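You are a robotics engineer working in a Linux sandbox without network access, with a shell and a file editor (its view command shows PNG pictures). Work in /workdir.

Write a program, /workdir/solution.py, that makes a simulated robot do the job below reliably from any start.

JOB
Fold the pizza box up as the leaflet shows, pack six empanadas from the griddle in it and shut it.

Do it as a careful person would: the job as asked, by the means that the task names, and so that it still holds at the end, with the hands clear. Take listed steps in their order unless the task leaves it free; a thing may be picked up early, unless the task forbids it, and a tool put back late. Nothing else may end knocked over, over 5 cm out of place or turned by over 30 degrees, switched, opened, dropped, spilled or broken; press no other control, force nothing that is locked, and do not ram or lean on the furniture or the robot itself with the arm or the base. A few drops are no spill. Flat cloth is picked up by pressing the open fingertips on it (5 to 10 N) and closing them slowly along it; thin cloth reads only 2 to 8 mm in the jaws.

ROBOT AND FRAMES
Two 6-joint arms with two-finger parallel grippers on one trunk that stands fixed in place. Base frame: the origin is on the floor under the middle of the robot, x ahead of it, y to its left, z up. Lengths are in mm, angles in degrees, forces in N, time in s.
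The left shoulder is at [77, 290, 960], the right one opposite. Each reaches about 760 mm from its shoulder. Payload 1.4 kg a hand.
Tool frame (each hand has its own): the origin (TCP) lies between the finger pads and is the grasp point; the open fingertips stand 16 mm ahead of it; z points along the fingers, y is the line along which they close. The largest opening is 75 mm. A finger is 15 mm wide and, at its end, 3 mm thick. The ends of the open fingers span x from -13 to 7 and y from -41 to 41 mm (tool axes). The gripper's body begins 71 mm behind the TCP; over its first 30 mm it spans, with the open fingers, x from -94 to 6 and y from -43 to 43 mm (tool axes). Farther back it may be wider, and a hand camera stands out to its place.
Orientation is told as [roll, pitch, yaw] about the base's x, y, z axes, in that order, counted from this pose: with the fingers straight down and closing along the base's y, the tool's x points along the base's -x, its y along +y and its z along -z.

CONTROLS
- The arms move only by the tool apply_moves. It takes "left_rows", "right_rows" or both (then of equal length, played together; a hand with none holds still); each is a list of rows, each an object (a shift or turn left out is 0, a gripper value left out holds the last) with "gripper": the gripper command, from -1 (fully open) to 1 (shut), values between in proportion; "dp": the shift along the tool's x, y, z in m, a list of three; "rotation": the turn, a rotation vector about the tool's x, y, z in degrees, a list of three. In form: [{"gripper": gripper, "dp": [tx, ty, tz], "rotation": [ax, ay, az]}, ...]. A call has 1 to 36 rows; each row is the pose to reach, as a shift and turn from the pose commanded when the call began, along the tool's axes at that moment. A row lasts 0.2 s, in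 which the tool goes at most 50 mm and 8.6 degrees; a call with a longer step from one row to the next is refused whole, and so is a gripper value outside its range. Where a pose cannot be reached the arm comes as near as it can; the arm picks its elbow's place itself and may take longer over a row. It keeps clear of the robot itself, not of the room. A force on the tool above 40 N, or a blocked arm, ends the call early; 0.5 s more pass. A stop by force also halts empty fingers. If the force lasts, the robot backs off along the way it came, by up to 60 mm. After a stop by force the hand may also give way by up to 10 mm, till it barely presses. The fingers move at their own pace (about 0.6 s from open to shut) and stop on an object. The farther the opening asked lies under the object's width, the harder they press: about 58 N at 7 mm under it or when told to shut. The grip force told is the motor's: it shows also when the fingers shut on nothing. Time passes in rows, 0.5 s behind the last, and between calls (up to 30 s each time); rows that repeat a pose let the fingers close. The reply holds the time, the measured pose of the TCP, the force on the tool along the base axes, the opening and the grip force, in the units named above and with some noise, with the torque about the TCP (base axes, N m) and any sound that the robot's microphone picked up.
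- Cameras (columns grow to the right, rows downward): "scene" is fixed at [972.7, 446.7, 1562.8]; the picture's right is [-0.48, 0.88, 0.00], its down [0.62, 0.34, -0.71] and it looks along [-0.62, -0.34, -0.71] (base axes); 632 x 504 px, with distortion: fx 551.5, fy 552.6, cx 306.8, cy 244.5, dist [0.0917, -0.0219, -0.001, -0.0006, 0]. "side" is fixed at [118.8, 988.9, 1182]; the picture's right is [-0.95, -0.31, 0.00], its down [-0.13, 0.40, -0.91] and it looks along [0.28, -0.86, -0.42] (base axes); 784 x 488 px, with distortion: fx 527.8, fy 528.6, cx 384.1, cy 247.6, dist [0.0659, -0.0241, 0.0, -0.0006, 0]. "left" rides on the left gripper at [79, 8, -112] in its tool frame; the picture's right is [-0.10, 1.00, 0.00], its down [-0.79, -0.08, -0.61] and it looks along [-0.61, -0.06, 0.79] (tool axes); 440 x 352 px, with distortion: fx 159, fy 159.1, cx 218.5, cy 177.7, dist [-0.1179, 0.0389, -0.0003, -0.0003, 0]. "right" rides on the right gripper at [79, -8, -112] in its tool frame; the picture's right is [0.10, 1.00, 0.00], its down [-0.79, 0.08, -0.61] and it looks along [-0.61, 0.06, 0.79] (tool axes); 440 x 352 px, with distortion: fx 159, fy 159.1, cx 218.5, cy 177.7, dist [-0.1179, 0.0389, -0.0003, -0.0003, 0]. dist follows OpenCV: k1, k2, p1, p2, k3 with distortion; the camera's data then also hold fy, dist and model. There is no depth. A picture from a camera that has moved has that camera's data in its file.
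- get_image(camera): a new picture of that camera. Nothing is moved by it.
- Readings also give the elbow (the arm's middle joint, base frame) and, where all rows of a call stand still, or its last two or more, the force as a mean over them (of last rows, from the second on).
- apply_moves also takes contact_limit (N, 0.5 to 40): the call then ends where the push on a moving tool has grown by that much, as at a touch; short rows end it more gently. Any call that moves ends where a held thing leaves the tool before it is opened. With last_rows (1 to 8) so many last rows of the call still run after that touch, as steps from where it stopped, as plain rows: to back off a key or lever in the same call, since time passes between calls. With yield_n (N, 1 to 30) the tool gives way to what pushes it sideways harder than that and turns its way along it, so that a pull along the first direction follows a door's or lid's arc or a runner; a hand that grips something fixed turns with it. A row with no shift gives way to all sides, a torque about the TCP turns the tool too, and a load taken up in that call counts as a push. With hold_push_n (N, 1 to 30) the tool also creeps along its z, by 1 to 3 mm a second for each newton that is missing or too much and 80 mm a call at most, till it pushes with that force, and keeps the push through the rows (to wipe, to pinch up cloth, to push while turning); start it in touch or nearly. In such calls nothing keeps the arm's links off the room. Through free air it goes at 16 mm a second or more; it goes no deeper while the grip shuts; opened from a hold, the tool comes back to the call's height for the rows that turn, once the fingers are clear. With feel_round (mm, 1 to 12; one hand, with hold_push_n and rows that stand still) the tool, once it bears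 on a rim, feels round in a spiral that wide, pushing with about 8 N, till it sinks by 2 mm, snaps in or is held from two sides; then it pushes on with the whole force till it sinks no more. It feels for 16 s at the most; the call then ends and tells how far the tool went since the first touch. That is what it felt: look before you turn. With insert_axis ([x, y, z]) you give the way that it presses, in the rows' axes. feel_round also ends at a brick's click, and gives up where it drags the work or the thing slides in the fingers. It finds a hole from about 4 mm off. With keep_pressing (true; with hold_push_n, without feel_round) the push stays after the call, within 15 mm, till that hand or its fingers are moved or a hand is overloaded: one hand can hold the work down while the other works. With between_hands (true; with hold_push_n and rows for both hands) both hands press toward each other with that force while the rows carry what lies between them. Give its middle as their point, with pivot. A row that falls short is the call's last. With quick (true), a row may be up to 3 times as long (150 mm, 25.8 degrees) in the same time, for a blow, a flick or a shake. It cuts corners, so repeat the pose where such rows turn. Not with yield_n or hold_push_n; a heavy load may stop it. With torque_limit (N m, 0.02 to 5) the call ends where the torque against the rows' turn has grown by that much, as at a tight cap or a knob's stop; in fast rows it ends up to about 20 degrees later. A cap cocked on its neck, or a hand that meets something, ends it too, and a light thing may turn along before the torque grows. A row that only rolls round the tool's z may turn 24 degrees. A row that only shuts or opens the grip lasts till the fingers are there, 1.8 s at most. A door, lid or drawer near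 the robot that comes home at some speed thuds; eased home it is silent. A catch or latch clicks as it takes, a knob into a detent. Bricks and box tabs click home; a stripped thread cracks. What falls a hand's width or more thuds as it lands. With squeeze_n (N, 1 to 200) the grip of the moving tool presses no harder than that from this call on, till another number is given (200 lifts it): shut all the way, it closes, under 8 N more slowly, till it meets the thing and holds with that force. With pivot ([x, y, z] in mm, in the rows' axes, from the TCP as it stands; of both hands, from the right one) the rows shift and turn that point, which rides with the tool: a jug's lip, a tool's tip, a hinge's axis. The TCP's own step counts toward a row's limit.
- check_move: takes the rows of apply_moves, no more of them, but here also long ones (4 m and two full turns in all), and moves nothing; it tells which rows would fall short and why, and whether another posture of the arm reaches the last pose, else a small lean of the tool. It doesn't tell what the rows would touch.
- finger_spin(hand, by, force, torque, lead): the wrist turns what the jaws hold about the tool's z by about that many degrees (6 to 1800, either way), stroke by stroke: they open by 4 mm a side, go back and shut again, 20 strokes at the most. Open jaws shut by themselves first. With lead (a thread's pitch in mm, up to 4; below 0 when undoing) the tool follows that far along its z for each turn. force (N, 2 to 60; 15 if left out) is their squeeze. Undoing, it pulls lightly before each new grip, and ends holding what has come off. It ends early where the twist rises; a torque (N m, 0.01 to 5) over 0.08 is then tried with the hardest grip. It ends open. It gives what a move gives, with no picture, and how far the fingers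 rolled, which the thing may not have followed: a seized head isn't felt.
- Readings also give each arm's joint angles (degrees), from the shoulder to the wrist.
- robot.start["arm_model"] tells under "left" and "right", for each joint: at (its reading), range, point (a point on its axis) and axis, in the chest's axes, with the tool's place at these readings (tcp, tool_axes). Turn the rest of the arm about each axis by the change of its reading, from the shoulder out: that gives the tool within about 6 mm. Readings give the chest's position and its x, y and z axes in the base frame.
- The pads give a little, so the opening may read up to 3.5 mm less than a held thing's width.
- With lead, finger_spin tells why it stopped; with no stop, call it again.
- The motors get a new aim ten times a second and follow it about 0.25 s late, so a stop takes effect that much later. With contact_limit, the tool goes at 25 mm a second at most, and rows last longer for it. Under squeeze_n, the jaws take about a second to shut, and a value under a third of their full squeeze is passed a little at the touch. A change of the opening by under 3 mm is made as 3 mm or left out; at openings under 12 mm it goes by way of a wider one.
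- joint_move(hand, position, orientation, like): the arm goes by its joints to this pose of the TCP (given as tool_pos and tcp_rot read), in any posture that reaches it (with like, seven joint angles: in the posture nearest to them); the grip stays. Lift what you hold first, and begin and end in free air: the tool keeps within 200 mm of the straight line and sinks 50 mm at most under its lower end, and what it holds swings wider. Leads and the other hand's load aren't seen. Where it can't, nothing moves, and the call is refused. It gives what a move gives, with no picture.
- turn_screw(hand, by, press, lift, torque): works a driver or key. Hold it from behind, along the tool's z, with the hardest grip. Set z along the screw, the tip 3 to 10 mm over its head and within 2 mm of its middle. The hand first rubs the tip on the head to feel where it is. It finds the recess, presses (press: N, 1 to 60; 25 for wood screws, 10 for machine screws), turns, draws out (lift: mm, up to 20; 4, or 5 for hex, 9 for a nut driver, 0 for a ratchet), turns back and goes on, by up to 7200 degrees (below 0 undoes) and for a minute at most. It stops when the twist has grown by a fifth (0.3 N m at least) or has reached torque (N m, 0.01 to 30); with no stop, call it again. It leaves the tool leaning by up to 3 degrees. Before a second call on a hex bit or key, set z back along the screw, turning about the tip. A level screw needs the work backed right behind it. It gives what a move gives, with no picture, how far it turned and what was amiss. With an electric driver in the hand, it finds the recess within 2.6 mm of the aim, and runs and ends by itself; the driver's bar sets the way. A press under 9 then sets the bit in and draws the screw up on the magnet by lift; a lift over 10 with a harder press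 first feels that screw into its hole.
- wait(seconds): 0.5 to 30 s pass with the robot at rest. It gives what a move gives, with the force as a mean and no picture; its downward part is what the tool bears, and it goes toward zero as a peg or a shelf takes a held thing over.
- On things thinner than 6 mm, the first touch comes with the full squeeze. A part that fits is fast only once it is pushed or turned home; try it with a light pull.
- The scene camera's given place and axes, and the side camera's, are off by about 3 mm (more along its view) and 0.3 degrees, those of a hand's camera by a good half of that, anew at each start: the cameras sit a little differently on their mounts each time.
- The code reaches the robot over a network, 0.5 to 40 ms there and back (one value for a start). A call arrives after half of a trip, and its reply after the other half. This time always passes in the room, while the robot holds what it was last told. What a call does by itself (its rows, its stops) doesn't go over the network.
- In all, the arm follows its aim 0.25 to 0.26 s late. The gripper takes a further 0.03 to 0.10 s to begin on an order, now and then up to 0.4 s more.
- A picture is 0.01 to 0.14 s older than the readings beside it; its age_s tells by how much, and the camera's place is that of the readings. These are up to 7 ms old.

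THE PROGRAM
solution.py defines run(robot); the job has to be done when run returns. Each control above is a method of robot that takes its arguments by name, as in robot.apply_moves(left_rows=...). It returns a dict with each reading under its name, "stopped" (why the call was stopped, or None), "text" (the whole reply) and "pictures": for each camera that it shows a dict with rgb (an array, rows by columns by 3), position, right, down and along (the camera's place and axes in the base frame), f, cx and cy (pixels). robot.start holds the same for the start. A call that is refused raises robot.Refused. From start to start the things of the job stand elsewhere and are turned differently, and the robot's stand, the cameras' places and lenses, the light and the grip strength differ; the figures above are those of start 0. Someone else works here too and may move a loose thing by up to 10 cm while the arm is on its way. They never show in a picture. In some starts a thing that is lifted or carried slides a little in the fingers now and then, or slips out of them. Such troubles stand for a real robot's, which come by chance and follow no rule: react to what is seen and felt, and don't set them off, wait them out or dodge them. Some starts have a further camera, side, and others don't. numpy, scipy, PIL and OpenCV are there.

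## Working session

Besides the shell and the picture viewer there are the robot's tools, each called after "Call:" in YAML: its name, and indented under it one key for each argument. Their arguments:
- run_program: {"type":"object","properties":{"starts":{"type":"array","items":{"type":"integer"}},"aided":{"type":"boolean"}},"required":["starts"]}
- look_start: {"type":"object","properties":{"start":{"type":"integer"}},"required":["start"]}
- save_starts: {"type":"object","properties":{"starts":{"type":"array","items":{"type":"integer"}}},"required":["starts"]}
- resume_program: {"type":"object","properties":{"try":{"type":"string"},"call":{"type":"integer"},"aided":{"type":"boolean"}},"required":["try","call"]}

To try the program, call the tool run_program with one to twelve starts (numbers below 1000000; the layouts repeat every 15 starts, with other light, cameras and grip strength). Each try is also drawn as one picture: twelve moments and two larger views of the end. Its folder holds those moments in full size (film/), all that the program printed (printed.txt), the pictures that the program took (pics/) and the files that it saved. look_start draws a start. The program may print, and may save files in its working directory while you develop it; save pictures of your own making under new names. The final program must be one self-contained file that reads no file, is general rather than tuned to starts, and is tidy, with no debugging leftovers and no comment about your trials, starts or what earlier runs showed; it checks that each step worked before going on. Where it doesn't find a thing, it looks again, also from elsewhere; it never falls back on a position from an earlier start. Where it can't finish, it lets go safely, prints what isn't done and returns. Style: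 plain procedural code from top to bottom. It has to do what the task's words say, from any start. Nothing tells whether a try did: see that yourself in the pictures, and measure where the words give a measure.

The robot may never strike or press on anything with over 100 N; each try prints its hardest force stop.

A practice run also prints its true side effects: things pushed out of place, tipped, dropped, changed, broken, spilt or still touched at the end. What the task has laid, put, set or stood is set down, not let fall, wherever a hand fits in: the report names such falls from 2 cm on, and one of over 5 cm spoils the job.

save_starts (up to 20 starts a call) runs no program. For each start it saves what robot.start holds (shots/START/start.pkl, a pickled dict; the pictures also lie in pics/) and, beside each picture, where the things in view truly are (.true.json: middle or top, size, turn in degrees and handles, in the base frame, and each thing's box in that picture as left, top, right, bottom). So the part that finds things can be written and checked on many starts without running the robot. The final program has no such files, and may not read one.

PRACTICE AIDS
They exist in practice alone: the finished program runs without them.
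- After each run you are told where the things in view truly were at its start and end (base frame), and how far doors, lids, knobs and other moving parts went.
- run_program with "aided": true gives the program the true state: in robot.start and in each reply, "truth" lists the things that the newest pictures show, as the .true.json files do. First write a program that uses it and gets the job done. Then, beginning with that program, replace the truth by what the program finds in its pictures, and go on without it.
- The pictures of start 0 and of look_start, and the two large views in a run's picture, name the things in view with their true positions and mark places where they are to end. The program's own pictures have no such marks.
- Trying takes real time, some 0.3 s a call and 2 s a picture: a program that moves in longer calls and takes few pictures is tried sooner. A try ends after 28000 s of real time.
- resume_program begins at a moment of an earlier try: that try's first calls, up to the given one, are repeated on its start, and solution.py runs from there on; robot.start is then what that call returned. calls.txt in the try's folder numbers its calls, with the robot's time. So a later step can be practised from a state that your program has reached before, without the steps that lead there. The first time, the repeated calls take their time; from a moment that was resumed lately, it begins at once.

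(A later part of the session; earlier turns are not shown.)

```bash
cd /workdir; cat src/i_*.py; cat src/z_*.py
```

```text
# ---------------------------------------------------------------- shutting the lid

def on_lid(wall, bend, s, off=0, u=5):
    """The point s along the lid and off its outer face, with the back wall and the lid's crease at these folds."""
    t = wall + bend
    return vec(u, HALF + WALL * cos(wall) + s * cos(t) + off * sin(t), 1.5 + WALL * sin(wall) + s * sin(t) - off * cos(t))


def lid_lies_flat():
    travel('left', at((20, 300, 250), ori(0, 0, -5), 75))
    shots, x, cov = [snap(name) for name in ['left'] + S['fixed']], S['x'].copy(), S['cov'].copy()
    believe(CREASE['lid'], 0, 1)
    if search_crease(shots, 'back wall', 0, 40, carried_by('lid')) > 25 and angle('back wall') < 11:
        return True
    S['x'], S['cov'] = x, cov
    return False


def stop_front():
    """Stand the shut right hand before the front wall, so that the box can't slide that way."""
    R = ori(0, 30, -25)
    travel('right', at((0, -140, 110), R, 0), squeeze_n=200)
    move('right', at((0, -120, 26), R, 0), at((0, -105, 26), R, 0), step=12)


def lift_lid():
    """Raise the lid by its flap till the back wall's crease has given. Let go, it rests clear of the table."""
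    look('left', [at((20, 330, 130), ori(), 75)], {'back wall': (0, 12), 'lid flap': (40, 100)}, 14)
    fold, rest = angle('lid flap'), angle('back wall')

    def gripping(t, w=3, ask=0, load=0):
        push = 1.2 * toward(-t) - min(1, t / 15) * toward(90 - t)
        P = on_lid(.85 * t, .15 * t, LID_LENGTH, u=10) + 20 * toward(90 - t - fold)
        ways = [at(P, ori(0, min(fold - 90 + t, 42) - less, -24 - t / 10), w, ask=ask, push=load * push)
                for less in range(0, 21, 2)]
        return next((way for way in ways if reaches('left', way)), ways[-1])

    start, folds = gripping(rest, 40, 40), np.linspace(rest, 85, 13)
    travel('left', dict(start, tip=start['tip'] - 70 * start['R'][:, 2]), squeeze_n=25)
    move('left', start, *[gripping(rest)] * 5, step=20)
    if not in_jaws('left'):
        raise Trouble('the lid flap is not in the jaws')
    move('left', *[gripping(t, load=1) for t in folds[1:]], step=15, carry_on=lambda: in_jaws('left'))
    dwell(5)
    move('left', *[gripping(t) for t in folds[11:4:-1]], step=20)
    end = gripping(folds[5], 50, 50)
    move('left', *[end] * 3, dict(end, tip=end['tip'] - 50 * end['R'][:, 2]),
         at(end['tip'] + (0, 20, 100), ori(0, -20, -20), 50), step=20)


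def swing_lid():
    """Get under the lid's edge with the shut left hand, swing it over and hold it ajar."""
    def leaned(lean):
        return ori(0, -lean, -12 - .4 * lean)

    def under_edge(wall, bend, lean, depth, force=0):
        R = leaned(lean)
        return at(on_lid(wall, bend, 193, 2) + depth * R[:, 2] + 4 * R[:, 1], R, 0, push=force * toward(-wall - bend))

    def on_face(wall, bend, s, R, force):
        return at(on_lid(wall, bend, s, 3), R, 0, push=force * toward(-wall - bend))

    start = under_edge(14, 0, 55, 30)
    travel('left', dict(start, tip=start['tip'] + (0, 75, 160)), squeeze_n=200)
    move('left', dict(start, tip=start['tip'] + (0, 60, 0)), dict(start, tip=start['tip'] + (0, 10, 0)))
    move('left', under_edge(25, 5, 55, 35, 1.5), under_edge(45, 10, 48, 45, 1.5), on_face(65, 14, 140, leaned(35), 1.5),
         on_face(82, 18, 140, leaned(20), 1.5), on_face(90, 25, 140, leaned(8), 1.5), step=12)
    move('left', on_face(90, 38, 125, ori(0, -8, -15), 1.8), on_face(90, 48, 100, ori(0, -20, -15), 2.2), step=10)
    move('right', at((0, -150, 45), ori(0, 25, -25), 0), at((0, -190, 150), ori(0, 20, -25), 75))
    move('left', on_face(90, 60, 70, ori(0, -40, -15), 3), step=10)
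    believe([CREASE['back wall'], CREASE['lid']], (90, 59), (2, 4))


FRONT_VIEWS = [at((20, -190, 150), ori(0, 25, -20), 75), at((0, -210, 170), ori(70, 0, -25), 75)]


def on_lid_top(ajar, s, roll, push=(0, 0, 0), off=2):
    return at(on_lid(90, 90 - ajar, s, off, 0), ori(0, roll, -20), 75, 1, push=push)


def fold_flap_in(farther):
    """One right fingertip keeps the lid down while the other takes the flap in behind the front wall."""
    S['lag'], force = np.zeros(6), 3.5
    for ajar, v, z, share in ((24, -104, 100, .4), (21, -90, 91, .8), (18, -84, 81, 1), (14, -84, 69, 1),
                              (10, -85, 60, .9), (5, -89, 58, .4)):
        R = ori(0, atan(WALL + 5 + (HALF - v - 74) * sin(ajar) / cos(ajar) - z, 74), -20)
        for _ in range(4):
            way = at((0, v + farther, z), R, 75, -1, push=share * vec(0, force, -2), other=DOWN)
            if press_on('right', way, .6, step=6)[1] > -2 or share < 1:
                break
            force += .8
    return tip_of('right', 1)[2] < 77


def tuck():
    """The right hand takes the lid over from the left, which then backs the box, and presses it home."""
    travel('right', on_lid_top(30, 160, -5, off=65), squeeze_n=200)
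    move('right', on_lid_top(30, 150, -5, off=40), on_lid_top(30, 150, -3), on_lid_top(26, 150, 0, 1.5 * DOWN), step=12)
    R = ori(0, -15, -12)
    move('left', at(on_lid(90, 60, 70, 20), ori(0, -40, -15), 0), at((0, 135, 70), ori(0, -25, -12), 0),
         at((0, 125, 38), R, 0), at((0, 107, 38), R, 0, push=(0, -2, 0)), step=12)
    for farther in (0, 3, 6):
        if fold_flap_in(farther):
            move('right', on_lid_top(5, 150, 3, (0, -1.5, -2)), step=8)
            move('right', on_lid_top(3, 165, 0, (0, -1, -3)), on_lid_top(0, 170, 0, 8 * DOWN), step=6)
            dwell(5)
            break
        move('right', on_lid_top(16, 130, 5), on_lid_top(26, 150, 0), step=8)
    move('left', at((0, 140, 38), R, 0), at((0, 180, 150), R, 0))
    P = tip_of('right', 1)
    move('right', *[at(P + height * UP, ori(0, 0, -20), 75, 1) for height in (2, 100)], step=12)


def lid_is_shut():
    """No empanada may show through the opening, and the lid's edges must lie level with the walls."""
    shots = []
    for view in FRONT_VIEWS:
        travel('right', view)
        shots.append(snap('right'))
    c, B = box_frame()
    grid = np.stack(np.meshgrid(*[np.arange(-70, 71, 4)] * 2), -1) @ B[:2, :2].T + c[:2]
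    if (from_above(shots[0], 'brown', WALL, grid)[0] > .45).mean() > .1:
        return False
    believe([CREASE['back wall'], CREASE['lid'], CREASE['lid flap']], 90, 1)
    recognise(shots + [snap(name) for name in S['fixed']], {'lid': (72, 95)}, 14)
    return angle('back wall') + angle('lid') > 176


def shut_lid():
    if S['unsure']:
        look('right', FRONT_VIEWS, reach=45)
    S['unsure'] = []
    try:
        flat = lid_lies_flat()
        stop_front()
        if flat:
            lift_lid()
        swing_lid()
        look('right', FRONT_VIEWS, {'lid': (30, 80), 'lid flap': (30, 110)}, 14)
        if angle('lid') < 48:
            raise Trouble('the lid is caught on a side wall')
        tuck()
        park('left')
        dwell(15)
        if not lid_is_shut():
            raise Trouble('the lid does not stay shut')
        park('right')
    except Trouble:
        S['unsure'] = carried_by('back wall')
        raise


# ---------------------------------------------------------------- the job

def begin(robot):
    S.clear()
    S.update(robot=robot, reply=robot.start, x=np.zeros(len(SPREAD)), cov=np.diag(SPREAD ** 2), clicks=0,
             worked=set(), locked=[], unsure=[], tried=[], lag=np.zeros(6), seen=np.zeros(MAP_SIZE), bare=np.zeros(MAP_SIZE))
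    S['aim'] = {hand: read_pose(hand) for hand in HANDS}
    S['x'][2] = ROUGH_TABLE


def persist(step):
    """Where a step goes wrong, take the hands away and go on with it from what is seen then."""
    for _ in range(3):
        try:
            return step()
        except Trouble:
            back_off()
            for hand in HANDS * 2:
                travel_if_free(hand, parked(hand))
    step()


def run(robot):
    begin(robot)
    steps = [(find_blank, 'finding the flat box'), (survey, 'looking over the table'), (fold_sides, 'folding up the sides'),
             (to_work_place, 'placing the box'), (fold_ears, 'folding in the ears'), (fold_front, 'locking the front wall'),
             (fold_lid_flaps, "folding up the lid's flaps"), (pack, 'packing the empanadas'), (shut_lid, 'shutting the lid')]
    for done, (step, _) in enumerate(steps):
        try:
            persist(step)
        except Trouble as trouble:
            back_off()
            print('Stopped: %s. Not done: %s.' % (trouble, ', '.join(name for _, name in steps[done:])))
            return
    print('The box is folded, holds six empanadas and is shut.')
```

```bash
cd /workdir; cat src/b_*.py
```

```text
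# ---------------------------------------------------------------- what is estimated
# One Kalman filter holds the box's pose, its creases' angles, the arms' errors and the errors of
# the cameras' mounts. Every picture of the box improves all of them.

def layout():
    """Each part's slice of the state, and the spread of all before anything is seen."""
    arm = [2] * 6 + [.1, .1, .8, .8] + [4] * 3 + [.5] * 3 + [1.3] * 3 + [.2] * 3
    parts = {'box': [8, 8, 8, 1.5], 'creases': [.2] * len(CREASES), 'left': arm, 'right': arm,
             'scene': [3] * 3 + [.3] * 3, 'side': [3] * 3 + [.3] * 3,
             'shake': [.6] * 3 + [.15] * 3 + [.3]}
    ends = np.cumsum([len(part) for part in parts.values()])
    slices = {name: slice(end - len(parts[name]), end) for name, end in zip(parts, ends)}
    return slices, np.concatenate(list(parts.values()))


PART, SPREAD = layout()
CREASE = {name: PART['creases'].start + i for i, name in enumerate(CREASES)}
ROUGH_TABLE = 740


def angle(name):
    return S['x'][CREASE[name]]


def box_frame(x=None):
    x = S['x'] if x is None else x
    return x[:3], rz(x[3])


def to_box(p):
    c, R = box_frame()
    return (p - c) @ R


def believe(index, value, spread):
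    """Forget what was known of these entries of the state and start from this."""
    index = np.arange(len(SPREAD))[index]
    S['x'][index] = value
    S['cov'][index, :] = S['cov'][:, index] = 0
    S['cov'][index, index] = np.square(spread)


def true_pose(hand, p, R, x=None):
    """Where the tool is when it reads p, R: from the joints' offsets, their sag and the arm's seat."""
    e = (S['x'] if x is None else x)[PART[hand]]
    q = inverse(hand, p, R)
    _, _, points, axes = links(hand, q)
    middles = np.vstack([(points[1:4] + points[2:5]) / 2, points[4] + 70 * R[:, 2]])
    weights = np.outer(vec(1.3, 1, .8, .9) * 9.81e-3, DOWN)
    loads = [np.cross(middles[k:] - points[k + 1], weights[k:]).sum(0) @ axes[k + 1] for k in range(4)]
    p, R = forward(hand, q + e[:6] + np.r_[0, loads * e[6:10], 0])
    seat = turned(e[13:16])
    return seat @ (p - SHOULDER[hand]) + SHOULDER[hand] + e[10:13], seat @ R


def reading_for(hand, p, R):
    """What the tool must read to be truly at p, R."""
    a, A = p, R
    for _ in range(3):
        b, B = true_pose(hand, a, A)
        a, A = a + p - b, R @ B.T @ A
    return a, A


def read_pose(hand):
    reply = S['reply']
    R = Rotation.from_euler('xyz', reply[hand + '_tcp_rot'], degrees=True).as_matrix() @ FINGERS_DOWN
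    return np.array(reply[hand + '_tool_pos'], float), R


def opening(hand):
    return S['reply'][hand + '_gripper_width']


def tip_of(hand, finger=0):
    """A fingertip (1 or -1), or the middle between both, in the box frame."""
    p, R = true_pose(hand, *read_pose(hand))
    return to_box(p + R @ [0, finger * opening(hand) / 2, TIP])


def panel_frames(x):
    """For each panel, the turn and shift that take it from the flat blank to where it is."""
    c, R = box_frame(x)
    frames = {'base': (R, c + UP * CARD / 2)}
    for name in CREASES:
        parent, point, axis, _ = PANELS[name]
        fold, p = turned(vec(*axis, 0) * x[CREASE[name]]), vec(*point, 0)
        R, t = frames[parent]
        frames[name] = (R @ fold, t + R @ (p - fold @ p))
    return frames


# ---------------------------------------------------------------- pictures

def shot_of(name, picture):
    """A picture, with how white and how brown its pixels are and where the own hand hides the view."""
    rgb = picture['rgb'].astype(np.float32)
    shot = dict(name=name, picture=picture, rgb=rgb, white=rgb[..., 2] - .4 * rgb[..., 0],
                brown=1 - (rgb[..., 2] + 8) / (rgb[..., 0] + 8), clear=np.ones(rgb.shape[:2], np.float32))
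    u, _, vt = np.linalg.svd(np.c_[picture['right'], picture['down'], picture['along']])
    shot['told'] = (np.array(picture['position'], float), u @ vt)
    if name in HANDS:
        p, R = shot['tool'] = read_pose(name)
        w = opening(name) / 2
        outline = [(x, s * y, z) for s in (-1, 1) for x, y, z in
                   ((10, w + 7, 20), (-10, w + 7, 20), (10, w + 32, -55), (10, 50, -60), (10, 60, -100), (0, 45, -140))]
        pixels, _ = project(shot, shot['told'], p + np.array(outline) @ R.T)
        cv2.fillConvexPoly(shot['clear'], cv2.convexHull(np.clip(pixels, -999, 999).astype(np.int32)), 0)
    shot['clear'][:3] = shot['clear'][-3:] = shot['clear'][:, :3] = shot['clear'][:, -3:] = 0
    return shot


def snap(name):
    return shot_of(name, S['robot'].get_image(camera=name)['pictures'][name])


def camera_of(shot, x):
    """The camera's true place and axes."""
    name, (c, A) = shot['name'], shot['told']
    e = x[PART[name]][-6:]
    if name in HANDS:
        (p0, R0), (p, R) = shot['tool'], true_pose(name, *shot['tool'], x)
        c, A = p + R @ (R0.T @ (c - p0) + e[:3]), R @ turned(e[3:]) @ R0.T @ A
    else:
        c, A = c + e[:3], turned(e[3:]) @ A
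    shake = x[PART['shake']]
    return c + shake[:3], turned(shake[3:6]) @ A


def project(shot, camera, points):
    """Pixels of these points, and which of them lie before the lens."""
    picture = shot['picture']
    d = (points - camera[0]) @ camera[1]
    depth = np.maximum(d[..., 2], 1)
    x, y = d[..., 0] / depth, d[..., 1] / depth
    ahead = x * x + y * y < 4.8
    r2 = np.minimum(x * x + y * y, 4.8)
    k1, k2, p1, p2, k3 = picture.get('dist', [0] * 5)
    k = 1 + r2 * (k1 + r2 * (k2 + r2 * k3))
    column = picture['f'] * (x * k + 2 * p1 * x * y + p2 * (r2 + 2 * x * x)) + picture['cx']
    row = picture.get('fy', picture['f']) * (y * k + p1 * (r2 + 2 * y * y) + 2 * p2 * x * y) + picture['cy']
    return np.stack([column, row], -1), ahead & (d[..., 2] > 1)


def lookup(image, pixels):
    grid = np.clip(pixels, -9, 9999).astype(np.float32)
    if grid.size == 0:
        return np.zeros(grid.shape[:-1])
    if grid.ndim == 2:
        return cv2.remap(image, grid[None], None, cv2.INTER_LINEAR)[0]
    return cv2.remap(image, grid, None, cv2.INTER_LINEAR)


def cast(frames, eye, rays):
    """How far each ray gets, whether it ends on white card, and on which panel and plane."""
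    reach, white, struck = np.full(len(rays), 1e9), np.zeros(len(rays), bool), np.full((len(rays), 2), -1)
    for index, name in enumerate(NAMES):
        (R, t), (planes, whites, _) = frames[name], SLABS[name]
        normals = planes[:, :3] @ R.T
        slope = rays @ normals.T
        way = (planes[:, 3] - normals @ (eye - t)) / np.where(abs(slope) < 1e-9, 1e-9, slope)
        entries = np.where(slope < 0, way, -1e9)
        plane, entry = entries.argmax(1), entries.max(1)
        hit = (entry < np.where(slope < 0, 1e9, way).min(1)) & (entry > 0) & (entry < reach)
        reach[hit], white[hit] = entry[hit], whites[plane[hit]]
        struck[hit, 0], struck[hit, 1] = index, plane[hit]
    return reach, white, struck


def outline_in(shot, x, panels, camera=None):
    """Rim points where the picture should show white card beside a cut edge or the table."""
    camera, frames = camera or camera_of(shot, x), panel_frames(x)
    crease = RIM[:, 7].astype(int)
    bent = (crease == 0) | (x[PART['creases']][crease - 1] > 25)
    rim = RIM[bent & np.isin(RIM[:, 6], [NAMES.index(name) for name in panels])]
    panel = rim[:, 6].astype(int)
    R, t = (np.array([frames[name][k] for name in NAMES])[panel] for k in (0, 1))
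    points, along = np.einsum('nij,nj->ni', R, rim[:, :3]) + t, np.einsum('nij,nj->ni', R, rim[:, 3:6])
    pixels, ahead = project(shot, camera, points)
    keep = ahead & (lookup(shot['clear'], pixels) > .9)
    rim, panel, points, along, pixels = rim[keep], panel[keep], points[keep], along[keep], pixels[keep]
    distance = np.linalg.norm(points - camera[0], axis=1)
    ray = unit(points - camera[0])
    across = unit(np.cross(along, ray))
    beside = across * .8 / shot['picture']['f']
    reach, white, struck = cast(frames, camera[0], np.vstack([ray, ray + beside, ray - beside]))
    n = len(points)
    plus, minus = white[n:2 * n], white[2 * n:]
    face = np.where(plus[:, None], struck[n:2 * n], struck[2 * n:])
    far_rim = (face[:, 0] == panel) & (face[:, 1] == (rim[:, 2] > 0))
    keep = (reach[:n] > distance - 1.5) & (plus != minus) & ~far_rim & (abs((ray * along).sum(1)) < .96)
    across = np.where(plus[:, None], -across, across)
    tangent = unit(project(shot, camera, points + along)[0] - pixels)
    normal = np.c_[-tangent[:, 1], tangent[:, 0]]
    normal *= np.sign(((project(shot, camera, points + across)[0] - pixels) * normal).sum(1))[:, None]
    return dict(points=points[keep], along=along[keep], across=across[keep], pixels=pixels[keep],
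                normal=normal[keep], panel=panel[keep])


def edges_near(shot, seen, span):
    """For each point: the offset of the best step from white to brown within span, and its height."""
    offsets = np.arange(-span - 3, span + 3.01, .5)
    grid = seen['pixels'][:, None] + seen['normal'][:, None] * offsets[:, None]
    white, brown, clear = (lookup(shot[key], grid) for key in ('white', 'brown', 'clear'))
    step = white[:, 4:-8] - white[:, 8:-4]
    browner = np.maximum(brown[:, 8:-4], brown[:, 11:-1]) - brown[:, 1:-11]
    score = np.where((browner > .07) & (clear[:, 6:-6] > .9), step, 0) * (1 - .4 * (offsets[6:-6] / span) ** 2)
    k = np.clip(score.argmax(1), 1, step.shape[1] - 2)
    rows = np.arange(len(k))
    before, peak, after = step[rows, k - 1], step[rows, k], step[rows, k + 1]
    fine = np.clip(.5 * (before - after) / np.minimum(before - 2 * peak + after, -1e-6), -1, 1)
    found = (score[rows, k] > 0) & (peak >= before) & (peak >= after)
    return offsets[6:-6][k] + .5 * fine, np.where(found, peak, 0)


def sensitivity(shot, x, seen):
    """How far each point moves along its normal in the picture for each entry of the state."""
    camera, frames, points = camera_of(shot, x), panel_frames(x), seen['points']
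    g = np.stack([((project(shot, camera, points + d)[0] - seen['pixels']) * seen['normal']).sum(1)
                  for d in np.eye(3) * .1], 1) / .1
    H = np.zeros((len(points), len(x)))
    H[:, :3], H[:, 3] = g, np.radians((g * np.cross(UP, points - x[:3])).sum(1))
    for name in CREASES:
        (R, t), (_, point, axis, _) = frames[name], PANELS[name]
        moved = np.isin(seen['panel'], [NAMES.index(n) for n in carried_by(name)])
        swing = np.cross(R @ vec(*axis, 0), points - t - R @ vec(*point, 0))
        H[:, CREASE[name]] = moved * np.radians((g * swing).sum(1))
    by_camera = -np.c_[g, np.radians(np.cross(points - camera[0], g))]
    for i in range(PART[shot['name']].start, PART[shot['name']].stop):
        c, A = camera_of(shot, x + .01 * np.eye(len(x))[i])
        H[:, i] = by_camera @ np.r_[c - camera[0], turn_of(A @ camera[1].T)] / .01
    H[:, PART['shake']] = np.c_[by_camera, np.ones(len(points))]
    return H


def fit(shot, panels=NAMES):
    """Improve the state by one picture. Returns how many rim points were found, and of how many."""
    believe(PART['shake'], 0, SPREAD[PART['shake']])
    prior, information = S['x'].copy(), np.linalg.inv(S['cov'])
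    x, cov, span = prior, S['cov'], None
    for settled in range(-6, 2):
        seen = outline_in(shot, x, panels)
        if len(seen['points']) < 8:
            return 0, 0
        H = sensitivity(shot, x, seen)
        if span is None:
            span = np.clip(2.5 * np.percentile(np.sqrt(((H @ cov) * H).sum(1)), 80), 3, 26).round()
        offset, height = edges_near(shot, seen, span)
        weight, change, scale = (height > 10) / .8 ** 2, np.zeros(len(x)), max(.6, span / 6)
        miss = offset + .3 - x[-1]
        for softer in (3, 2, 1, 1):
            W = weight / (1 + ((miss - H @ change) / (softer * scale)) ** 2) / max(1, scale) ** 2
            cov = np.linalg.inv(information + H.T @ (W[:, None] * H))
            change = cov @ (H.T @ (W * miss) - information @ (x - prior))
        x = x + change
        found = (height > 10) & (abs(miss - H @ change) < 1.2)
        if span == 3 and abs(H @ change).max() < 1:
            break
        span = max(3, round(span * .6))
    hidden = ~found & (lookup(shot['rgb'][..., 0], seen['pixels'] - 3 * seen['normal']) < 55)
    found, of = int(found.sum()), int((~hidden).sum())
    if found >= .4 * of:
        S['x'], S['cov'] = x, cov
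    believe(PART['shake'], 0, SPREAD[PART['shake']])
    return found, of


# ---------------------------------------------------------------- the table from above

CELL, MAP_CORNER, MAP_SIZE = 2.5, vec(40, -620), (380, 560)
GRID = np.stack(np.meshgrid(*(MAP_CORNER[k] + CELL * np.arange(MAP_SIZE[k]) for k in (0, 1)), indexing='ij'), -1)


def from_above(shot, key, height, grid=GRID):
    """A picture's layer laid on the level plane at this height over the table, and where it shows that."""
    points = np.dstack([grid, np.full(grid.shape[:2], S['x'][2] + height)])
    pixels, ahead = project(shot, camera_of(shot, S['x']), points)
    return lookup(shot[key], pixels), ahead & (lookup(shot['clear'], pixels) > .9)


def on_map(image, points):
    cells = np.rint((points[..., :2] - MAP_CORNER) / CELL).astype(int)
    return image[np.clip(cells[..., 0], 0, MAP_SIZE[0] - 1), np.clip(cells[..., 1], 0, MAP_SIZE[1] - 1)]


def search_pose(shots, panels, reach, swing, step):
    """Try the box all over this range of places and turns, and believe the best."""
    x = S['x']
    line = np.arange(-reach, reach + .1, step)
    shifts = np.stack(np.meshgrid(line, line), -1).reshape(-1, 1, 2).astype(np.float32)
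    turns = np.arange(-swing, swing + .1, step / 4)
    score = np.zeros((len(turns), len(shifts)))
    for shot in shots:
        white, shown = from_above(shot, 'white', CARD)
        white = cv2.GaussianBlur(np.clip(white, 0, 70), None, .5 * step / CELL)
        white[~shown] = np.nan
        eye = camera_of(shot, x)[0]
        seen = outline_in(shot, x, panels)
        level = np.flatnonzero(abs(seen['along'][:, 2]) < .3)
        level = level[::1 + len(level) // 110]
        if len(level) == 0:
            continue
        points, out = seen['points'][level], np.cross(UP, seen['along'][level])
        out *= np.sign(((project(shot, (eye, camera_of(shot, x)[1]), points + out)[0] - seen['pixels'][level])
                        * seen['normal'][level]).sum(1))[:, None]
        parallax = ((eye[2] - x[2] - CARD) / np.maximum(eye[2] - points[:, 2], 20))[:, None]
        for i, turn in enumerate(turns):
            centred = (points - x[:3]) @ rz(turn).T + x[:3] - eye
            spots = eye[:2] + (centred[:, :2] + shifts) * parallax
            aside = step * (out @ rz(turn).T)[:, :2]
            drop = on_map(white, spots - aside) - on_map(white, spots + aside)
            score[i] += np.nansum(np.clip(drop, -20, 40) - 6, 1)
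    score -= 40 * (np.linalg.norm(shifts[:, 0], axis=1) / reach + abs(turns)[:, None] / swing)
    i, k = np.unravel_index(score.argmax(), score.shape)
    believe([0, 1, 3], np.r_[x[:2] + shifts[k, 0], x[3] + turns[i]], [step * .6, step * .6, step / 6])


def search_crease(shots, name, low, high, panels):
    """Try a crease at every angle of this range, and believe the best."""
    x, cameras = S['x'].copy(), [camera_of(shot, S['x']) for shot in shots]
    angles, scores = np.arange(low, high + .1, 2.5), []
    for a in angles:
        x[CREASE[name]], score = a, 0
        for shot, camera in zip(shots, cameras):
            seen = outline_in(shot, x, panels, camera)
            if len(seen['points']):
                offset, height = edges_near(shot, seen, 3)
                score += (np.clip(height / 25, 0, 1) * np.exp(-(offset / 2) ** 2) - .3).sum()
        scores.append(score)
    believe(CREASE[name], angles[np.argmax(scores)], 3)
    return max(scores)
```

```bash
cd /workdir; cat src/a_*.py src/c_*.py
```

```text
"""Fold a flat pizza box, pack six empanadas from the griddle in it and shut it.

Lengths are in mm, angles in degrees, forces in N. The box frame has its origin on the table under
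the middle of the box's base, u toward its right side, v toward its lid and z up.
"""
import re

import cv2
import numpy as np
from scipy.spatial.transform import Rotation

S = {}  # the robot, its last reply, the hands' aims and all that has been estimated


class Trouble(Exception):
    """A move or a step did not go as planned."""


# ---------------------------------------------------------------- geometry

UP = np.array([0., 0., 1.])
DOWN = -UP
FINGERS_DOWN = np.diag([-1., 1., -1.])


def sin(a):
    return np.sin(np.radians(a))


def cos(a):
    return np.cos(np.radians(a))


def atan(y, x):
    return np.degrees(np.arctan2(y, x))


def vec(*a):
    return np.array(a, float)


def unit(a):
    return a / np.maximum(np.linalg.norm(a, axis=-1, keepdims=True), 1e-9)


def rx(a):
    return np.array([[1, 0, 0], [0, cos(a), -sin(a)], [0, sin(a), cos(a)]])


def ry(a):
    return np.array([[cos(a), 0, sin(a)], [0, 1, 0], [-sin(a), 0, cos(a)]])


def rz(a):
    return np.array([[cos(a), -sin(a), 0], [sin(a), cos(a), 0], [0, 0, 1]])


def turned(rotvec):
    return Rotation.from_rotvec(rotvec, degrees=True).as_matrix()


def turn_of(R):
    return Rotation.from_matrix(R).as_rotvec(degrees=True)


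def ori(heading=0, roll=0, pitch=0):
    """Tool axes: fingers down, pitched in the pads' plane, rolled across it, then headed."""
    return rz(heading) @ rx(roll) @ ry(pitch) @ FINGERS_DOWN


# ---------------------------------------------------------------- the arms

HANDS = ('left', 'right')
SIGN = {'left': -1, 'right': 1}
SHOULDER = {'left': vec(60, 300, 960), 'right': vec(60, -300, 960)}
UPPER_ARM, FOREARM, WRIST_TO_TCP = 264, 252.2, vec(44, 0, 166.3)
LOW, HIGH = vec(-148, -88, 25, -88, 2, -118), vec(173, 118, 175, 88, 178, 118)
SPRING = np.radians(vec(80, 80, 80, 10, 10, 10))  # N m a degree
MOST_LAG = 11  # a joint that lags much more counts as blocked
TIP = 16       # from the TCP to the fingertips
CAMERA = vec(79, 0, -112)


def links(hand, q):
    """The TCP, the tool's axes, and a point and the axis of each joint."""
    m = SIGN[hand]
    A = rz(m * q[0])
    shoulder = SHOULDER[hand] + 20 * A[:, 0]
    elbow = shoulder + UPPER_ARM * (A @ ry(q[1]))[:, 2]
    wrist = elbow + FOREARM * (A @ ry(q[1] + q[2] - 13.75))[:, 2]
    B = A @ ry(q[1] + q[2] + q[3])
    knuckle = wrist + 74 * B[:, 2]
    R = B @ rx(m * (q[4] - 90)) @ rz(m * q[5])
    points = np.array([SHOULDER[hand], shoulder, elbow, wrist, knuckle, knuckle])
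    axes = np.array([m * UP, A[:, 1], A[:, 1], A[:, 1], m * B[:, 0], m * R[:, 2]])
    return knuckle + R @ WRIST_TO_TCP, R, points, axes


def forward(hand, q):
    return links(hand, q)[:2]


def inverse(hand, p, R):
    m = SIGN[hand]
    d = p - R @ WRIST_TO_TCP - SHOULDER[hand]
    azimuth = atan(d[1], d[0])
    L = rz(-azimuth) @ R
    side = -np.degrees(np.arcsin(np.clip(L[1, 2], -1, 1)))
    dip = atan(L[0, 2], L[2, 2]) % 360
    rest = (ry(dip) @ rx(side)).T @ L
    r, z = np.hypot(d[0], d[1]) - 20 - 74 * sin(dip), d[2] - 74 * cos(dip)
    bend = (r * r + z * z - UPPER_ARM ** 2 - FOREARM ** 2) / (2 * UPPER_ARM * FOREARM)
    bend = np.degrees(np.arccos(np.clip(bend, -1, 1)))
    lift = atan(r, z) - atan(FOREARM * sin(bend), UPPER_ARM + FOREARM * cos(bend))
    return vec(m * azimuth, lift, bend + 13.75, dip - lift - bend - 13.75, 90 + m * side,
               m * atan(rest[1, 0], rest[0, 0]))


def room(q):
    """Degrees left to the nearest joint limit."""
    return min((q - LOW).min(), (HIGH - q).min())


def lag_for(hand, q, force, torque):
    """How far the soft joints must be driven past q to bear on something like this."""
    p, _, points, axes = links(hand, q)
    return (np.cross(axes, (p - points) / 1000) @ force + axes @ torque) / SPRING


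# ---------------------------------------------------------------- the box

def rectangle(u0, u1, v0, v1):
    return [(u0, v0), (u1, v0), (u1, v1), (u0, v1)]


def mirrored(outline, su, sv=1):
    return [(su * u, sv * v) for u, v in outline]


HALF, WALL, LID_LENGTH, CARD = 101.5, 52.5, 192, 3
EAR = [(104.5, 98.2), (151.5, 98.2), (151.5, 138), (141.5, 158.5), (104.5, 158.5)]
WING = [(97.1, 157), (113.6, 166.6), (125, 178), (133, 190), (141, 207), (141, 324), (97.1, 342)]
SIDE = rectangle(HALF, 153.3, -98.2, 98.2)
PANELS = {  # parent, a point and the axis of the crease, outline in the flat blank
    'base': (None, (0, 0), (1, 0), rectangle(-HALF, HALF, -HALF, HALF)),
    'left side': ('base', (-HALF, 0), (0, 1), mirrored(SIDE, -1)),
    'right side': ('base', (HALF, 0), (0, -1), SIDE),
    'left front ear': ('left side', (-128, -98.2), (-1, 0), mirrored(EAR, -1, -1)),
    'right front ear': ('right side', (128, -98.2), (-1, 0), mirrored(EAR, 1, -1)),
    'left back ear': ('left side', (-128, 98.2), (1, 0), mirrored(EAR, -1)),
    'right back ear': ('right side', (128, 98.2), (1, 0), EAR),
    'front wall': ('base', (0, -HALF), (-1, 0), rectangle(-102.7, 102.7, -152.7, -HALF)),
    'wall top': ('front wall', (0, -152.7), (-1, 0), rectangle(-99.5, 99.5, -159.3, -152.7)),
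    'inner wall': ('wall top', (0, -159.3), (-1, 0),
                   [(-96.5, -209.5), (96.5, -209.5), (99, -159.3), (-99, -159.3)]),
    'back wall': ('base', (0, HALF), (1, 0), rectangle(-HALF, HALF, HALF, 154)),
    'lid': ('back wall', (0, 154), (1, 0), rectangle(-97.1, 97.1, 154, 346)),
    'left lid wing': ('lid', (-97.1, 250), (0, 1), mirrored(WING, -1)),
    'right lid wing': ('lid', (97.1, 250), (0, -1), WING),
    'lid flap': ('lid', (0, 346), (1, 0), [(-93, 346), (93, 346), (81, 390.3), (-81, 390.3)]),
}
NAMES = list(PANELS)
CREASES = NAMES[1:]


def carried_by(name):
    """This panel and all that hang on it."""
    return [name] + [n for child in CREASES if PANELS[child][0] == name for n in carried_by(child)]


def crease_along(name, a, b):
    """The crease of this panel, or of a child of it, on which the line a-b lies."""
    for crease in CREASES:
        parent, point, axis, _ = PANELS[crease]
        normal = vec(-axis[1], axis[0])
        if name in (crease, parent) and max(abs((a - point) @ normal), abs((b - point) @ normal)) < .5:
            return crease
    return None


def slab_and_rim(name):
    """A panel's bounding planes, which of them are white, and points on the rims of its faces."""
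    corners = np.array(PANELS[name][3], float)
    planes, white, rim = [[0, 0, 1, CARD / 2], [0, 0, -1, CARD / 2]], [True, True], []
    for a, b in zip(corners, np.roll(corners, -1, 0)):
        length, t = np.linalg.norm(b - a), unit(b - a)
        n = vec(t[1], -t[0]) * np.sign(vec(t[1], -t[0]) @ (a - corners.mean(0)))
        crease = crease_along(name, a, b)
        planes.append([*n, 0, n @ a])
        white.append(crease is not None)
        for s in np.linspace(4, length - 4, int(length / 6.5)) if length > 12 else ():
            p = a + s * t
            if not (p[1] < -209 and 36 < abs(p[0]) < 76):  # the tabs stand out here
                rim += [[*p, z, *t, 0, NAMES.index(name), NAMES.index(crease or 'base')]
                        for z in (CARD / 2, -CARD / 2)]
    return np.array(planes), np.array(white), np.array(rim)


SLABS = {name: slab_and_rim(name) for name in NAMES}
RIM = np.vstack([SLABS[name][2] for name in NAMES])


# ---------------------------------------------------------------- moving

def at(tip, R, w=None, finger=0, ask=None, push=(0, 0, 0), other=(0, 0, 0)):
    """A waypoint in the box frame: this finger's tip (0: the middle) at opening w, bearing on what
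    it touches with push, and the other finger with other. ask is the opening ordered, if not w."""
    return dict(tip=np.array(tip, float), R=R, w=w, finger=finger, ask=w if ask is None else ask,
                push=np.array(push, float), other=np.array(other, float))


def landing(way):
    """Waypoints that come down slowly onto this one, so that the touch is no blow."""
    return [dict(way, tip=way['tip'] + height * UP, push=0 * UP, other=0 * UP) for height in (15, 8, 4, 1, -2)] + [way]


def joints_for(hand, way):
    """The joint readings at a waypoint, and the lag that makes its forces."""
    c, B = box_frame()
    R = B @ way['R']
    near, far = (R @ [0, s * way['finger'] * (way['w'] or 0) / 2, TIP] for s in (1, -1))
    q = inverse(hand, *reading_for(hand, c + B @ way['tip'] - near, R))
    push, other = B @ way['push'], B @ way['other']
    return q, lag_for(hand, q, push + other, (np.cross(near, push) + np.cross(far, other)) / 1000)


def reaches(hand, *ways, spare=2):
    """Whether the joints have some degrees to spare there, and the hand's camera stays off its shoulder."""
    for way in ways:
        q = joints_for(hand, way)[0]
        p, R = forward(hand, q)
        if room(q) <= spare or np.linalg.norm((p + R @ CAMERA - SHOULDER[hand])[:2]) < 120:
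            return False
    return True


def aim_at(hand, way, extra):
    q, lag = joints_for(hand, way)
    if room(q) < -4:
        raise Trouble('out of reach of the %s arm' % hand)
    lag = lag + extra
    lag *= min(1, MOST_LAG / max(abs(lag).max(), 1e-6))
    return (*forward(hand, np.clip(q + lag, LOW, HIGH)), way['ask'])


def in_steps(start, aims, step, turn):
    rows, (p0, R0) = [], start
    for p, R, ask in aims:
        swing = turn_of(R0.T @ R)
        n = int(max(1, np.ceil(np.linalg.norm(p - p0) / step), np.ceil(np.linalg.norm(swing) / turn)))
        rows += [(p0 + (p - p0) * i / n, R0 @ turned(swing * i / n), ask) for i in range(1, n + 1)]
        p0, R0 = p, R
    return rows


def row_from(start, p, R, ask):
    row = dict(dp=(start[1].T @ (p - start[0]) / 1000).tolist(), rotation=turn_of(start[1].T @ R).tolist())
    if ask is not None:
        row['gripper'] = float(np.clip(1 - ask / 37.5, -1, 1))
    return row


def call(control, **arguments):
    """Use a control of the robot. Returns why it stopped early, if it did."""
    try:
        reply = S['reply'] = getattr(S['robot'], control)(**arguments)
    except S['robot'].Refused as refusal:
        return 'refused: %s' % refusal
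    S['clicks'] += sum(line.count('click') for line in reply['text'].split('\n') if 'heard' in line)
    return reply['stopped'] or ('a move fell short' if 'out of reach' in reply['text'] else None)


def take_aim(hand, p, R):
    """A stop leaves it unknown where a loaded hand is aimed, so give it its aim outright."""
    angles = Rotation.from_matrix(R @ FINGERS_DOWN).as_euler('xyz', degrees=True)
    for _ in range(3):
        if not call('joint_move', hand=hand, position=p.tolist(), orientation=angles.tolist(),
                    like=S['reply'][hand + '_joint angles']):
            S['aim'][hand] = p, R
            return
    S['aim'][hand] = read_pose(hand)


def play(aims, step=30, turn=7, carry_on=lambda: True, **options):
    """Drive the hands through their aims. Card that slips from the pads stops a call: carry on."""
    paths = {hand: in_steps(S['aim'][hand], aims[hand], step, turn) for hand in aims}
    count, done, slips = max(map(len, paths.values())), 0, 0
    paths = {hand: path + path[-1:] * (count - len(path)) for hand, path in paths.items()}
    while done < count:
        rows = {hand + '_rows': [row_from(S['aim'][hand], *row) for row in path[done:done + 36]]
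                for hand, path in paths.items()}
        stopped = call('apply_moves', **rows, **options)
        if not stopped:
            done = min(count, done + 36)
            S['aim'].update({hand: path[done - 1][:2] for hand, path in paths.items()})
        elif 'left the tool' in stopped and carry_on() and slips < 8:
            row = re.search(r'row (\d+)', stopped)
            slips, done = slips + 1, min(count, done + (int(row.group(1)) if row else 36)) - 1
            for hand in sorted(HANDS, key=paths.__contains__):
                take_aim(hand, *(paths[hand][done][:2] if hand in paths else S['aim'][hand]))
        else:
            S['aim'].update({hand: read_pose(hand) for hand in HANDS})
            raise Trouble(stopped)


def move(hand, *ways, **options):
    play({hand: [aim_at(hand, way, 0) for way in ways]}, **options)


def press_on(hand, way, gain=.5, **options):
    """Move against a load of unknown size, adding the lag that earlier such moves have left."""
    play({hand: [aim_at(hand, way, S['lag'])]}, **options)
    behind = joints_for(hand, way)[0] - inverse(hand, *read_pose(hand))
    S['lag'] = np.clip(S['lag'] + gain * behind, -MOST_LAG, MOST_LAG)
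    return tip_of(hand, way['finger']) - way['tip']


def set_jaws(hand, w):
    play({hand: [(*S['aim'][hand], w)]})


def dwell(seconds):
    call('wait', seconds=seconds)


def travel(hand, way, **options):
    """Go straight through free air, turning the hand the way round that its joints allow."""
    p0, R0 = S['aim'][hand]
    p1, R1, ask = aim_at(hand, way, 0)
    q0, q1, aims = inverse(hand, p0, R0), inverse(hand, p1, R1), []
    n = int(max(1, np.ceil(np.linalg.norm(p1 - p0) / 40), np.ceil(abs(q1 - q0).max() / 6.5)))
    for s in np.arange(1, n + 1) / n:
        q = inverse(hand, p0 + (p1 - p0) * s, forward(hand, q0 + (q1 - q0) * s)[1])
        aims.append((*forward(hand, np.clip(q, LOW, HIGH)), ask))
    play({hand: aims + aims[-1:]}, step=48, turn=8.4, **options)


def travel_if_free(hand, way):
    """Go there as far as reach and the other arm allow."""
    try:
        if reaches(hand, way):
            travel(hand, way)
    except Trouble:
        take_aim(hand, *read_pose(hand))


def in_room(p, R, w=None, **more):
    """A waypoint given in the base frame."""
    return at(to_box(np.array(p, float)), box_frame()[1].T @ R, w, **more)


def leaning(hand, tip, lean, heading):
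    """Tool axes in the box frame, the fingers leaning away from the shoulder to reach farther."""
    d = np.array(tip, float) - to_box(SHOULDER[hand])
    away = atan(d[1], d[0])
    return rz(away) @ ry(-lean) @ rz(heading - away) @ FINGERS_DOWN


def parked(hand):
    return in_room((270, -SIGN[hand] * 450, S['x'][2] + 230), ori(0, 0, -10), 75)


def park(hand):
    travel(hand, parked(hand))


def in_jaws(hand):
    """Whether the shut jaws hold card."""
    return 1 < opening(hand) < 8
```

```bash
cd /workdir; cat src/e_*.py src/g_*.py
```

```text
# ---------------------------------------------------------------- sliding the box about

def back_off():
    """After a stop: let go with both hands, rise and keep away from the trunk."""
    for hand in HANDS:
        for _ in range(3):
            take_aim(hand, *read_pose(hand))
            p, R = S['aim'][hand]
            ask = min(75, opening(hand) + 25) if opening(hand) > 1 else None
            risen = np.maximum(p, (-np.inf, -np.inf, S['x'][2] + 110))
            try:
                play({hand: [(p, R, ask)] * 3 + [(risen, R, ask), (np.maximum(risen, (260, -np.inf, 0)), R, ask)]}, step=15)
                break
            except Trouble:
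                continue


NEAREST_WORK = 215  # nearer than this the hand meets the trunk


def best_place(ideal, spread, zone):
    """The pose nearest the ideal at which the box, and the hands' zone beside it, are clear of other things."""
    points = np.vstack([to_box(outline_on_table())[:, :2], zone])
    poses = ideal + np.stack(np.meshgrid(np.arange(-70, 41, 3), np.arange(-160, 65, 8), np.arange(-8, 49, 2)), -1).reshape(-1, 3)
    c, s = cos(poses[:, 2:]), sin(poses[:, 2:])
    spots = np.stack([poses[:, :1] + c * points[:, 0] - s * points[:, 1],
                      poses[:, 1:2] + s * points[:, 0] + c * points[:, 1]], -1)
    space = np.minimum(on_map(S['space'], spots).min(1), spots[:, -len(zone):, 0].min(1) - NEAREST_WORK)
    crowded = (np.maximum(0, 10 - space) / 2) ** 2 + (5 * np.maximum(0, 4 - space)) ** 2
    return poses[((((poses - ideal) / spread) ** 2).sum(1) + crowded).argmin()]


OVER_TRAY = [at((0, 60, 110), ori(-90), 40), at((0, 150, 115), ori(-90), 40)]


def shove(goal):
    """Take the box by the handier side wall and slide it to the goal."""
    shift, turn, R = to_box(vec(*goal[:2], S['x'][2])), rz(goal[2] - S['x'][3]), ori(-90)

    def awkward(P):
        ends = [at(tip + z * UP, axes) for tip, axes in ((P, R), (shift + turn @ P, turn @ R)) for z in (0, 75)]
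        return abs(max(S['x'][0], goal[0]) + P[0] - 420) + 200 * (not reaches('left', *ends, spare=0))

    P = min((vec(side * HALF, 60, 28) for side in standing_sides()), key=awkward)
    Q, A = shift + turn @ P, turn @ R
    travel('left', at(P + 70 * UP, R, 56), squeeze_n=30)
    move('left', at(P, R, 56), *[at(P, R, 3, ask=0)] * 5, step=20)
    if not in_jaws('left'):
        raise Trouble('the side wall is not in the jaws')
    move('left', *[at(Q, A, 3, ask=0)] * 3, *[at(Q, A, 40)] * 3, at(Q + 75 * UP, A, 40), step=15, turn=3)
    S['x'][[0, 1, 3]] = goal


def drag(goal):
    """Press the open fingers on the flat blank and draw it some way toward the goal. It does not turn."""
    shift = to_box(vec(*goal[:2], S['x'][2]))
    shift *= min(1, 90 / np.linalg.norm(shift))
    P = vec(0, 70, 3) + np.clip(to_box(vec(380, 250, S['x'][2])) - (0, 70, 0), (-60, -90, 0), (60, 90, 0))
    R, pull = ori(-S['x'][3]), 3.5 * unit(shift)
    travel('left', at(P + 70 * UP, R, 75))
    move('left', *landing(at(P, R, 75, push=5 * DOWN)), at(P, R, 75, push=9 * DOWN))
    move('left', at(P, R, 75, push=9 * DOWN + pull), at(P + shift, R, 75, push=9 * DOWN + pull), step=8)
    Q = vec(*tip_of('left')[:2], 3)
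    move('left', at(Q, R, 75, push=9 * DOWN), at(Q, R, 75), at(Q + 90 * UP, R, 75), step=15)
    S['x'][:2] += (box_frame()[1] @ (Q - P))[:2]


def standing_sides():
    return [side for side in SIDES if angle(SIDES[side]['name']) > 55]


def bring_to(goal, slack=(10, 12, 3)):
    """Slide the box until it lies at the goal."""
    for attempt in range(8):
        allowed = np.array(slack if standing_sides() else (20, 40, 180)) * max(1, attempt / 3)
        if (abs(S['x'][[0, 1, 3]] - goal) <= allowed).all():
            return
        try:
            if standing_sides():
                shove(goal)
            else:
                drag(goal)
        except Trouble:
            back_off()
        look('left', OVER_TRAY, reach=45)
    raise Trouble('the box could not be slid to its place')


# ---------------------------------------------------------------- folding flaps up with the left hand

def flap(name, hinge, heading, length, view):
    """A flap, the spot of its crease where it is worked, and a place from which its corners show."""
    return dict(name=name, hinge=vec(*hinge, 0), out=rz(heading) @ vec(0, 1, 0), heading=heading,
                length=length, outer=-1 if heading > 0 else 1, view=vec(*view, 95))


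SIDES = {1: flap('right side', (HALF, 40), -90, 51.8, (-10, 150)),
         -1: flap('left side', (-HALF, 60), 90, 51.8, (10, 150))}
WINGS = {1: flap('right lid wing', (97.1, 255), -90, 44, (-15, 185)),
         -1: flap('left lid wing', (-97.1, 255), 90, 44, (15, 185))}
LID_FLAP = flap('lid flap', (0, 346), 0, 44.3, (35, 230))


def spot(f, out, z):
    return f['hinge'] + out * f['out'] + z * UP


def on_flap(f, fold, r):
    """The point of the flap's outer face that is r from the crease, at this fold."""
    return spot(f, r * cos(fold) + 1.5 * sin(fold), 1.5 + r * sin(fold) - 1.5 * cos(fold))


def rolled(f, roll):
    """Tool axes for the jaws across the crease, the hand leaning inward by roll."""
    return ori(f['heading'], roll) @ rz(90 - 90 * f['outer'])


def most_roll(f, wanted):
    for roll in range(int(wanted), 0, -2):
        if reaches('left', at(on_flap(f, 90 + roll, 20), rolled(f, roll), 3, f['outer']), spare=3):
            return roll
    return 0


def crack(f, effort):
    """Pinch the flat flap between its edge and the panel behind its crease, and lever it up a little.
    A stiff crease takes more effort: a harder pinch, and time to yield."""
    inner, out, length, fold = -f['outer'], f['out'], f['length'], angle(f['name'])
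    down = (18 + 3 * effort) * DOWN
    edge = length * cos(fold)
    w = edge + 15
    level = -atan(3, w)
    P, R = spot(f, -8, 3), rolled(f, level)
    travel('left', at(P + 67 * UP, rolled(f, 0), w, inner), squeeze_n=14 + 2 * effort)
    move('left', *landing(at(P, R, w, inner, push=3 * DOWN, other=3 * DOWN)))
    P = tip_of('left', inner)
    move('left', at(P, R, w, inner, push=10 * DOWN, other=3 * DOWN - out),
         at(P, R, w, inner, push=down, other=3 * DOWN - 2 * out),
         *[at(P, R, w - 7, inner, ask=0, push=down, other=3 * DOWN - 3 * out)] * 3)
    P, behind, ways = tip_of('left', inner), opening('left') - edge, []
    for t in np.linspace(0, 39, 8)[1:] if effort == 0 else np.r_[4, 8, np.linspace(12, 26, 24), 29, 32, 36]:
        x, z = behind + length * cos(max(t, fold)), length * sin(t)
        R = rolled(f, level + atan(z, x))
        ways.append(at(P, R, np.hypot(x, z), inner, ask=0, push=down, other=-3 * out))
    move('left', *ways, turn=8.5)
    P = tip_of('left', inner)
    move('left', at(P, R, 75, inner, push=5 * DOWN), at(P - 8 * out + 6 * UP, rolled(f, 15), 75, inner),
         at(P - 8 * out + 67 * UP, rolled(f, 0), 75, inner), turn=8)


def raise_flap(f, goal, roll, seconds):
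    """Shut the jaws on the lifted flap, which stands it up, slide the box to the goal and roll the flap inward."""
    outer, length, fold = f['outer'], f['length'], angle(f['name'])
    depth = min(26, length * sin(fold) - 1)

    def gripping(t):
        w = (depth * cos(t) + 3) / sin(t)
        return on_flap(f, t, length) - depth * UP, rolled(f, 0), w, outer, w - 3 if t < 89 else 0

    P, R, w = gripping(fold)[:3]
    low, P, w = P[2] < 4, P + 8 * f['out'], min(75, w + 18)
    travel('left', at((*P[:2], 70), R, w, outer), squeeze_n=45)
    R = rolled(f, -2.3 * low)
    move('left', *landing(at(P, R, w, outer, push=low * 3 * DOWN)))
    ways = [at(*gripping(t), push=(5 if low else 2) * DOWN)
            for t in atan(depth, np.linspace(depth * cos(fold) / sin(fold), 0, 13))]
    heights = [way['tip'][2] for way in ways[:1] * 2 * int(low) + ways + ways[-1:] * 2]
    move('left', *[dict(way, tip=vec(*way['tip'][:2], z)) for way, z in zip(ways + ways[-1:] * 2, heights)])
    r = length - depth
    if opening('left') > 1.2:
        S['x'][:2] += (box_frame()[1] @ f['out'])[:2] * ((tip_of('left') - f['hinge']) @ f['out'])
        shift = np.array(goal) - S['x'][[0, 1, 3]]
        S['x'][[0, 1, 3]] += np.clip(shift, (-20, -20, -2), (20, 20, 2)) if depth < 16 else shift
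        move('left', at(on_flap(f, 90, r), rolled(f, 0), 3, outer, 0, 2 * DOWN), step=12, turn=3)
    ways = [at(on_flap(f, 90 + a, r), rolled(f, a), 3, outer, 0, 3 * DOWN) for a in np.linspace(0, most_roll(f, roll), 9)]
    if roll:
        move('left', *ways[1:], turn=8)
    if seconds:
        dwell(seconds)
    if roll:
        move('left', *ways[-2::-1], turn=8)
    move('left', *[at(spot(f, x, z), rolled(f, 0), 60) for x, z in ((10, r), (12, r), (20, 75))], step=20)


def squeeze(f, top):
    """Stand the inner fingertip on the panel and let the outer finger fold the flap far over."""
    inner, length, fold = -f['outer'], f['length'], angle(f['name'])
    P, most = spot(f, -min(50, 69 - length * cos(fold)), 3), min(32, most_roll(f, 36) - 4)
    R, ways = rolled(f, 5), []
    travel('left', at(P + 67 * UP, R, 75, inner), squeeze_n=14)
    move('left', *landing(at(P, R, 75, inner, push=6 * DOWN)), at(P, R, 75, inner, push=14 * DOWN))
    for t in np.linspace(fold, top, 16):
        pad, edge = (on_flap(f, t, r) - P for r in (35, length))
        roll = min(atan(pad[2], pad @ f['out']), most, max(0, t - 45) * .7)
        across = f['out'] * cos(roll) + UP * sin(roll)
        force = (UP * cos(t) - f['out'] * sin(t)) * 5 * min(1, (t - fold) / 30)
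        ways.append(at(P, rolled(f, roll), min(75, max(pad @ across, edge @ across)), inner,
                       push=14 * DOWN - force * [1, 1, 0], other=force))
    move('left', *ways, turn=8.5)
    dwell(6)
    R = rolled(f, 20)
    move('left', *[dict(way, push=10 * DOWN, other=0 * UP) for way in ways[-2:4:-2]],
         at(P, R, 75, inner, push=10 * DOWN), at(P, R, 75, inner), at(P + 75 * UP, rolled(f, 10), 75, inner), turn=8.5)


def likely_folds(name, most):
    return {name: (0, most if name in S['worked'] else 10)}


def look_at_flap(f):
    aslant = [at(f['view'] - (0, nearer, 0), rolled(f, roll), 75) for nearer in (0, 100) for roll in (20, 12, 4, -4)]
    aslant = [view for view in aslant if reaches('left', view)]
    look('left', aslant[:1] + [at(spot(f, 5, 75), rolled(f, 0), 75)], likely_folds(f['name'], 110), 45)
    return angle(f['name'])


def workable(f):
    """Whether the left hand reaches this flap where the box lies, with room beyond its edge."""
    edge = S['x'][:3] + box_frame()[1] @ spot(f, f['length'] + 10, 0)
    return (edge[0] > NEAREST_WORK and S['x'][0] > max(285, S['near edge'] + 80) and on_map(S['space'], edge) > 12
            and reaches('left', at(spot(f, f['length'] + 8, 0), rolled(f, 0), 75, f['outer']), spare=20)
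            and reaches('left', at(spot(f, -8, 3), rolled(f, 31), 55, -f['outer']), spare=12))


def place_for_flap(f):
    """A pose of the box at which this flap is within easy reach, on the table and in the clear."""
    zone = [spot(f, f['length'] + 15, 0)[:2] + (0, v) for v in (-40, 0, 40)]
    y = 207 if f['hinge'][1] < HALF else 75
    if f['out'][0] > -.5:
        return best_place(vec(385, y, 4), vec(20, 20, 4), zone + [zone[1] + (-5, 85)])
    return best_place(vec(max(415, S['near edge'] + 118), y, 0), vec(10, 25, 3), zone)


def fold_flap(f, enough, roll, top):
    """Work a flap up till it stays at this angle at least."""
    squeezes = moves = cracks = 0
    for attempt in range(24):
        fold = look_at_flap(f)
        if fold >= enough - 1.5 * squeezes:
            return
        S['worked'].add(f['name'])
        try:
            if not workable(f) and moves <= attempt / 3:
                moves += 1
                bring_to(place_for_flap(f))
            elif fold < max(9, 16 - cracks):
                cracks += 1
                crack(f, (cracks - 1) % 4 if fold < 4 else 0)
            elif fold < 28:
                raise_flap(f, place_for_flap(f), 0, 0)
            elif fold < 62:
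                raise_flap(f, place_for_flap(f), roll, 7)
            else:
                squeeze(f, top)
                squeezes += 1
        except Trouble:
            back_off()
    raise Trouble('the %s does not stay up' % f['name'])


def fold_sides():
    first = 1 if workable(SIDES[1]) or not workable(SIDES[-1]) else -1
    for side in (first, -first):
        if side != first:
            bring_to(place_for_flap(SIDES[side]), (15, 40, 6))
        fold_flap(SIDES[side], 76 - 2 * side, 48, 160)


# ---------------------------------------------------------------- the lid's flaps

def fold_lid_flaps():
    """Stand the wings upright. The front flap is left springy, so that it will clamp the shut lid."""
    look('left', OVER_TRAY)
    for f, enough in ((WINGS[1], 91.5), (WINGS[-1], 88.5)):
        bring_to(place_for_flap(f), (15, 25, 6))
        fold_flap(f, enough, 55, 165)
    fold_flap(LID_FLAP, 52, 13, 110)
```

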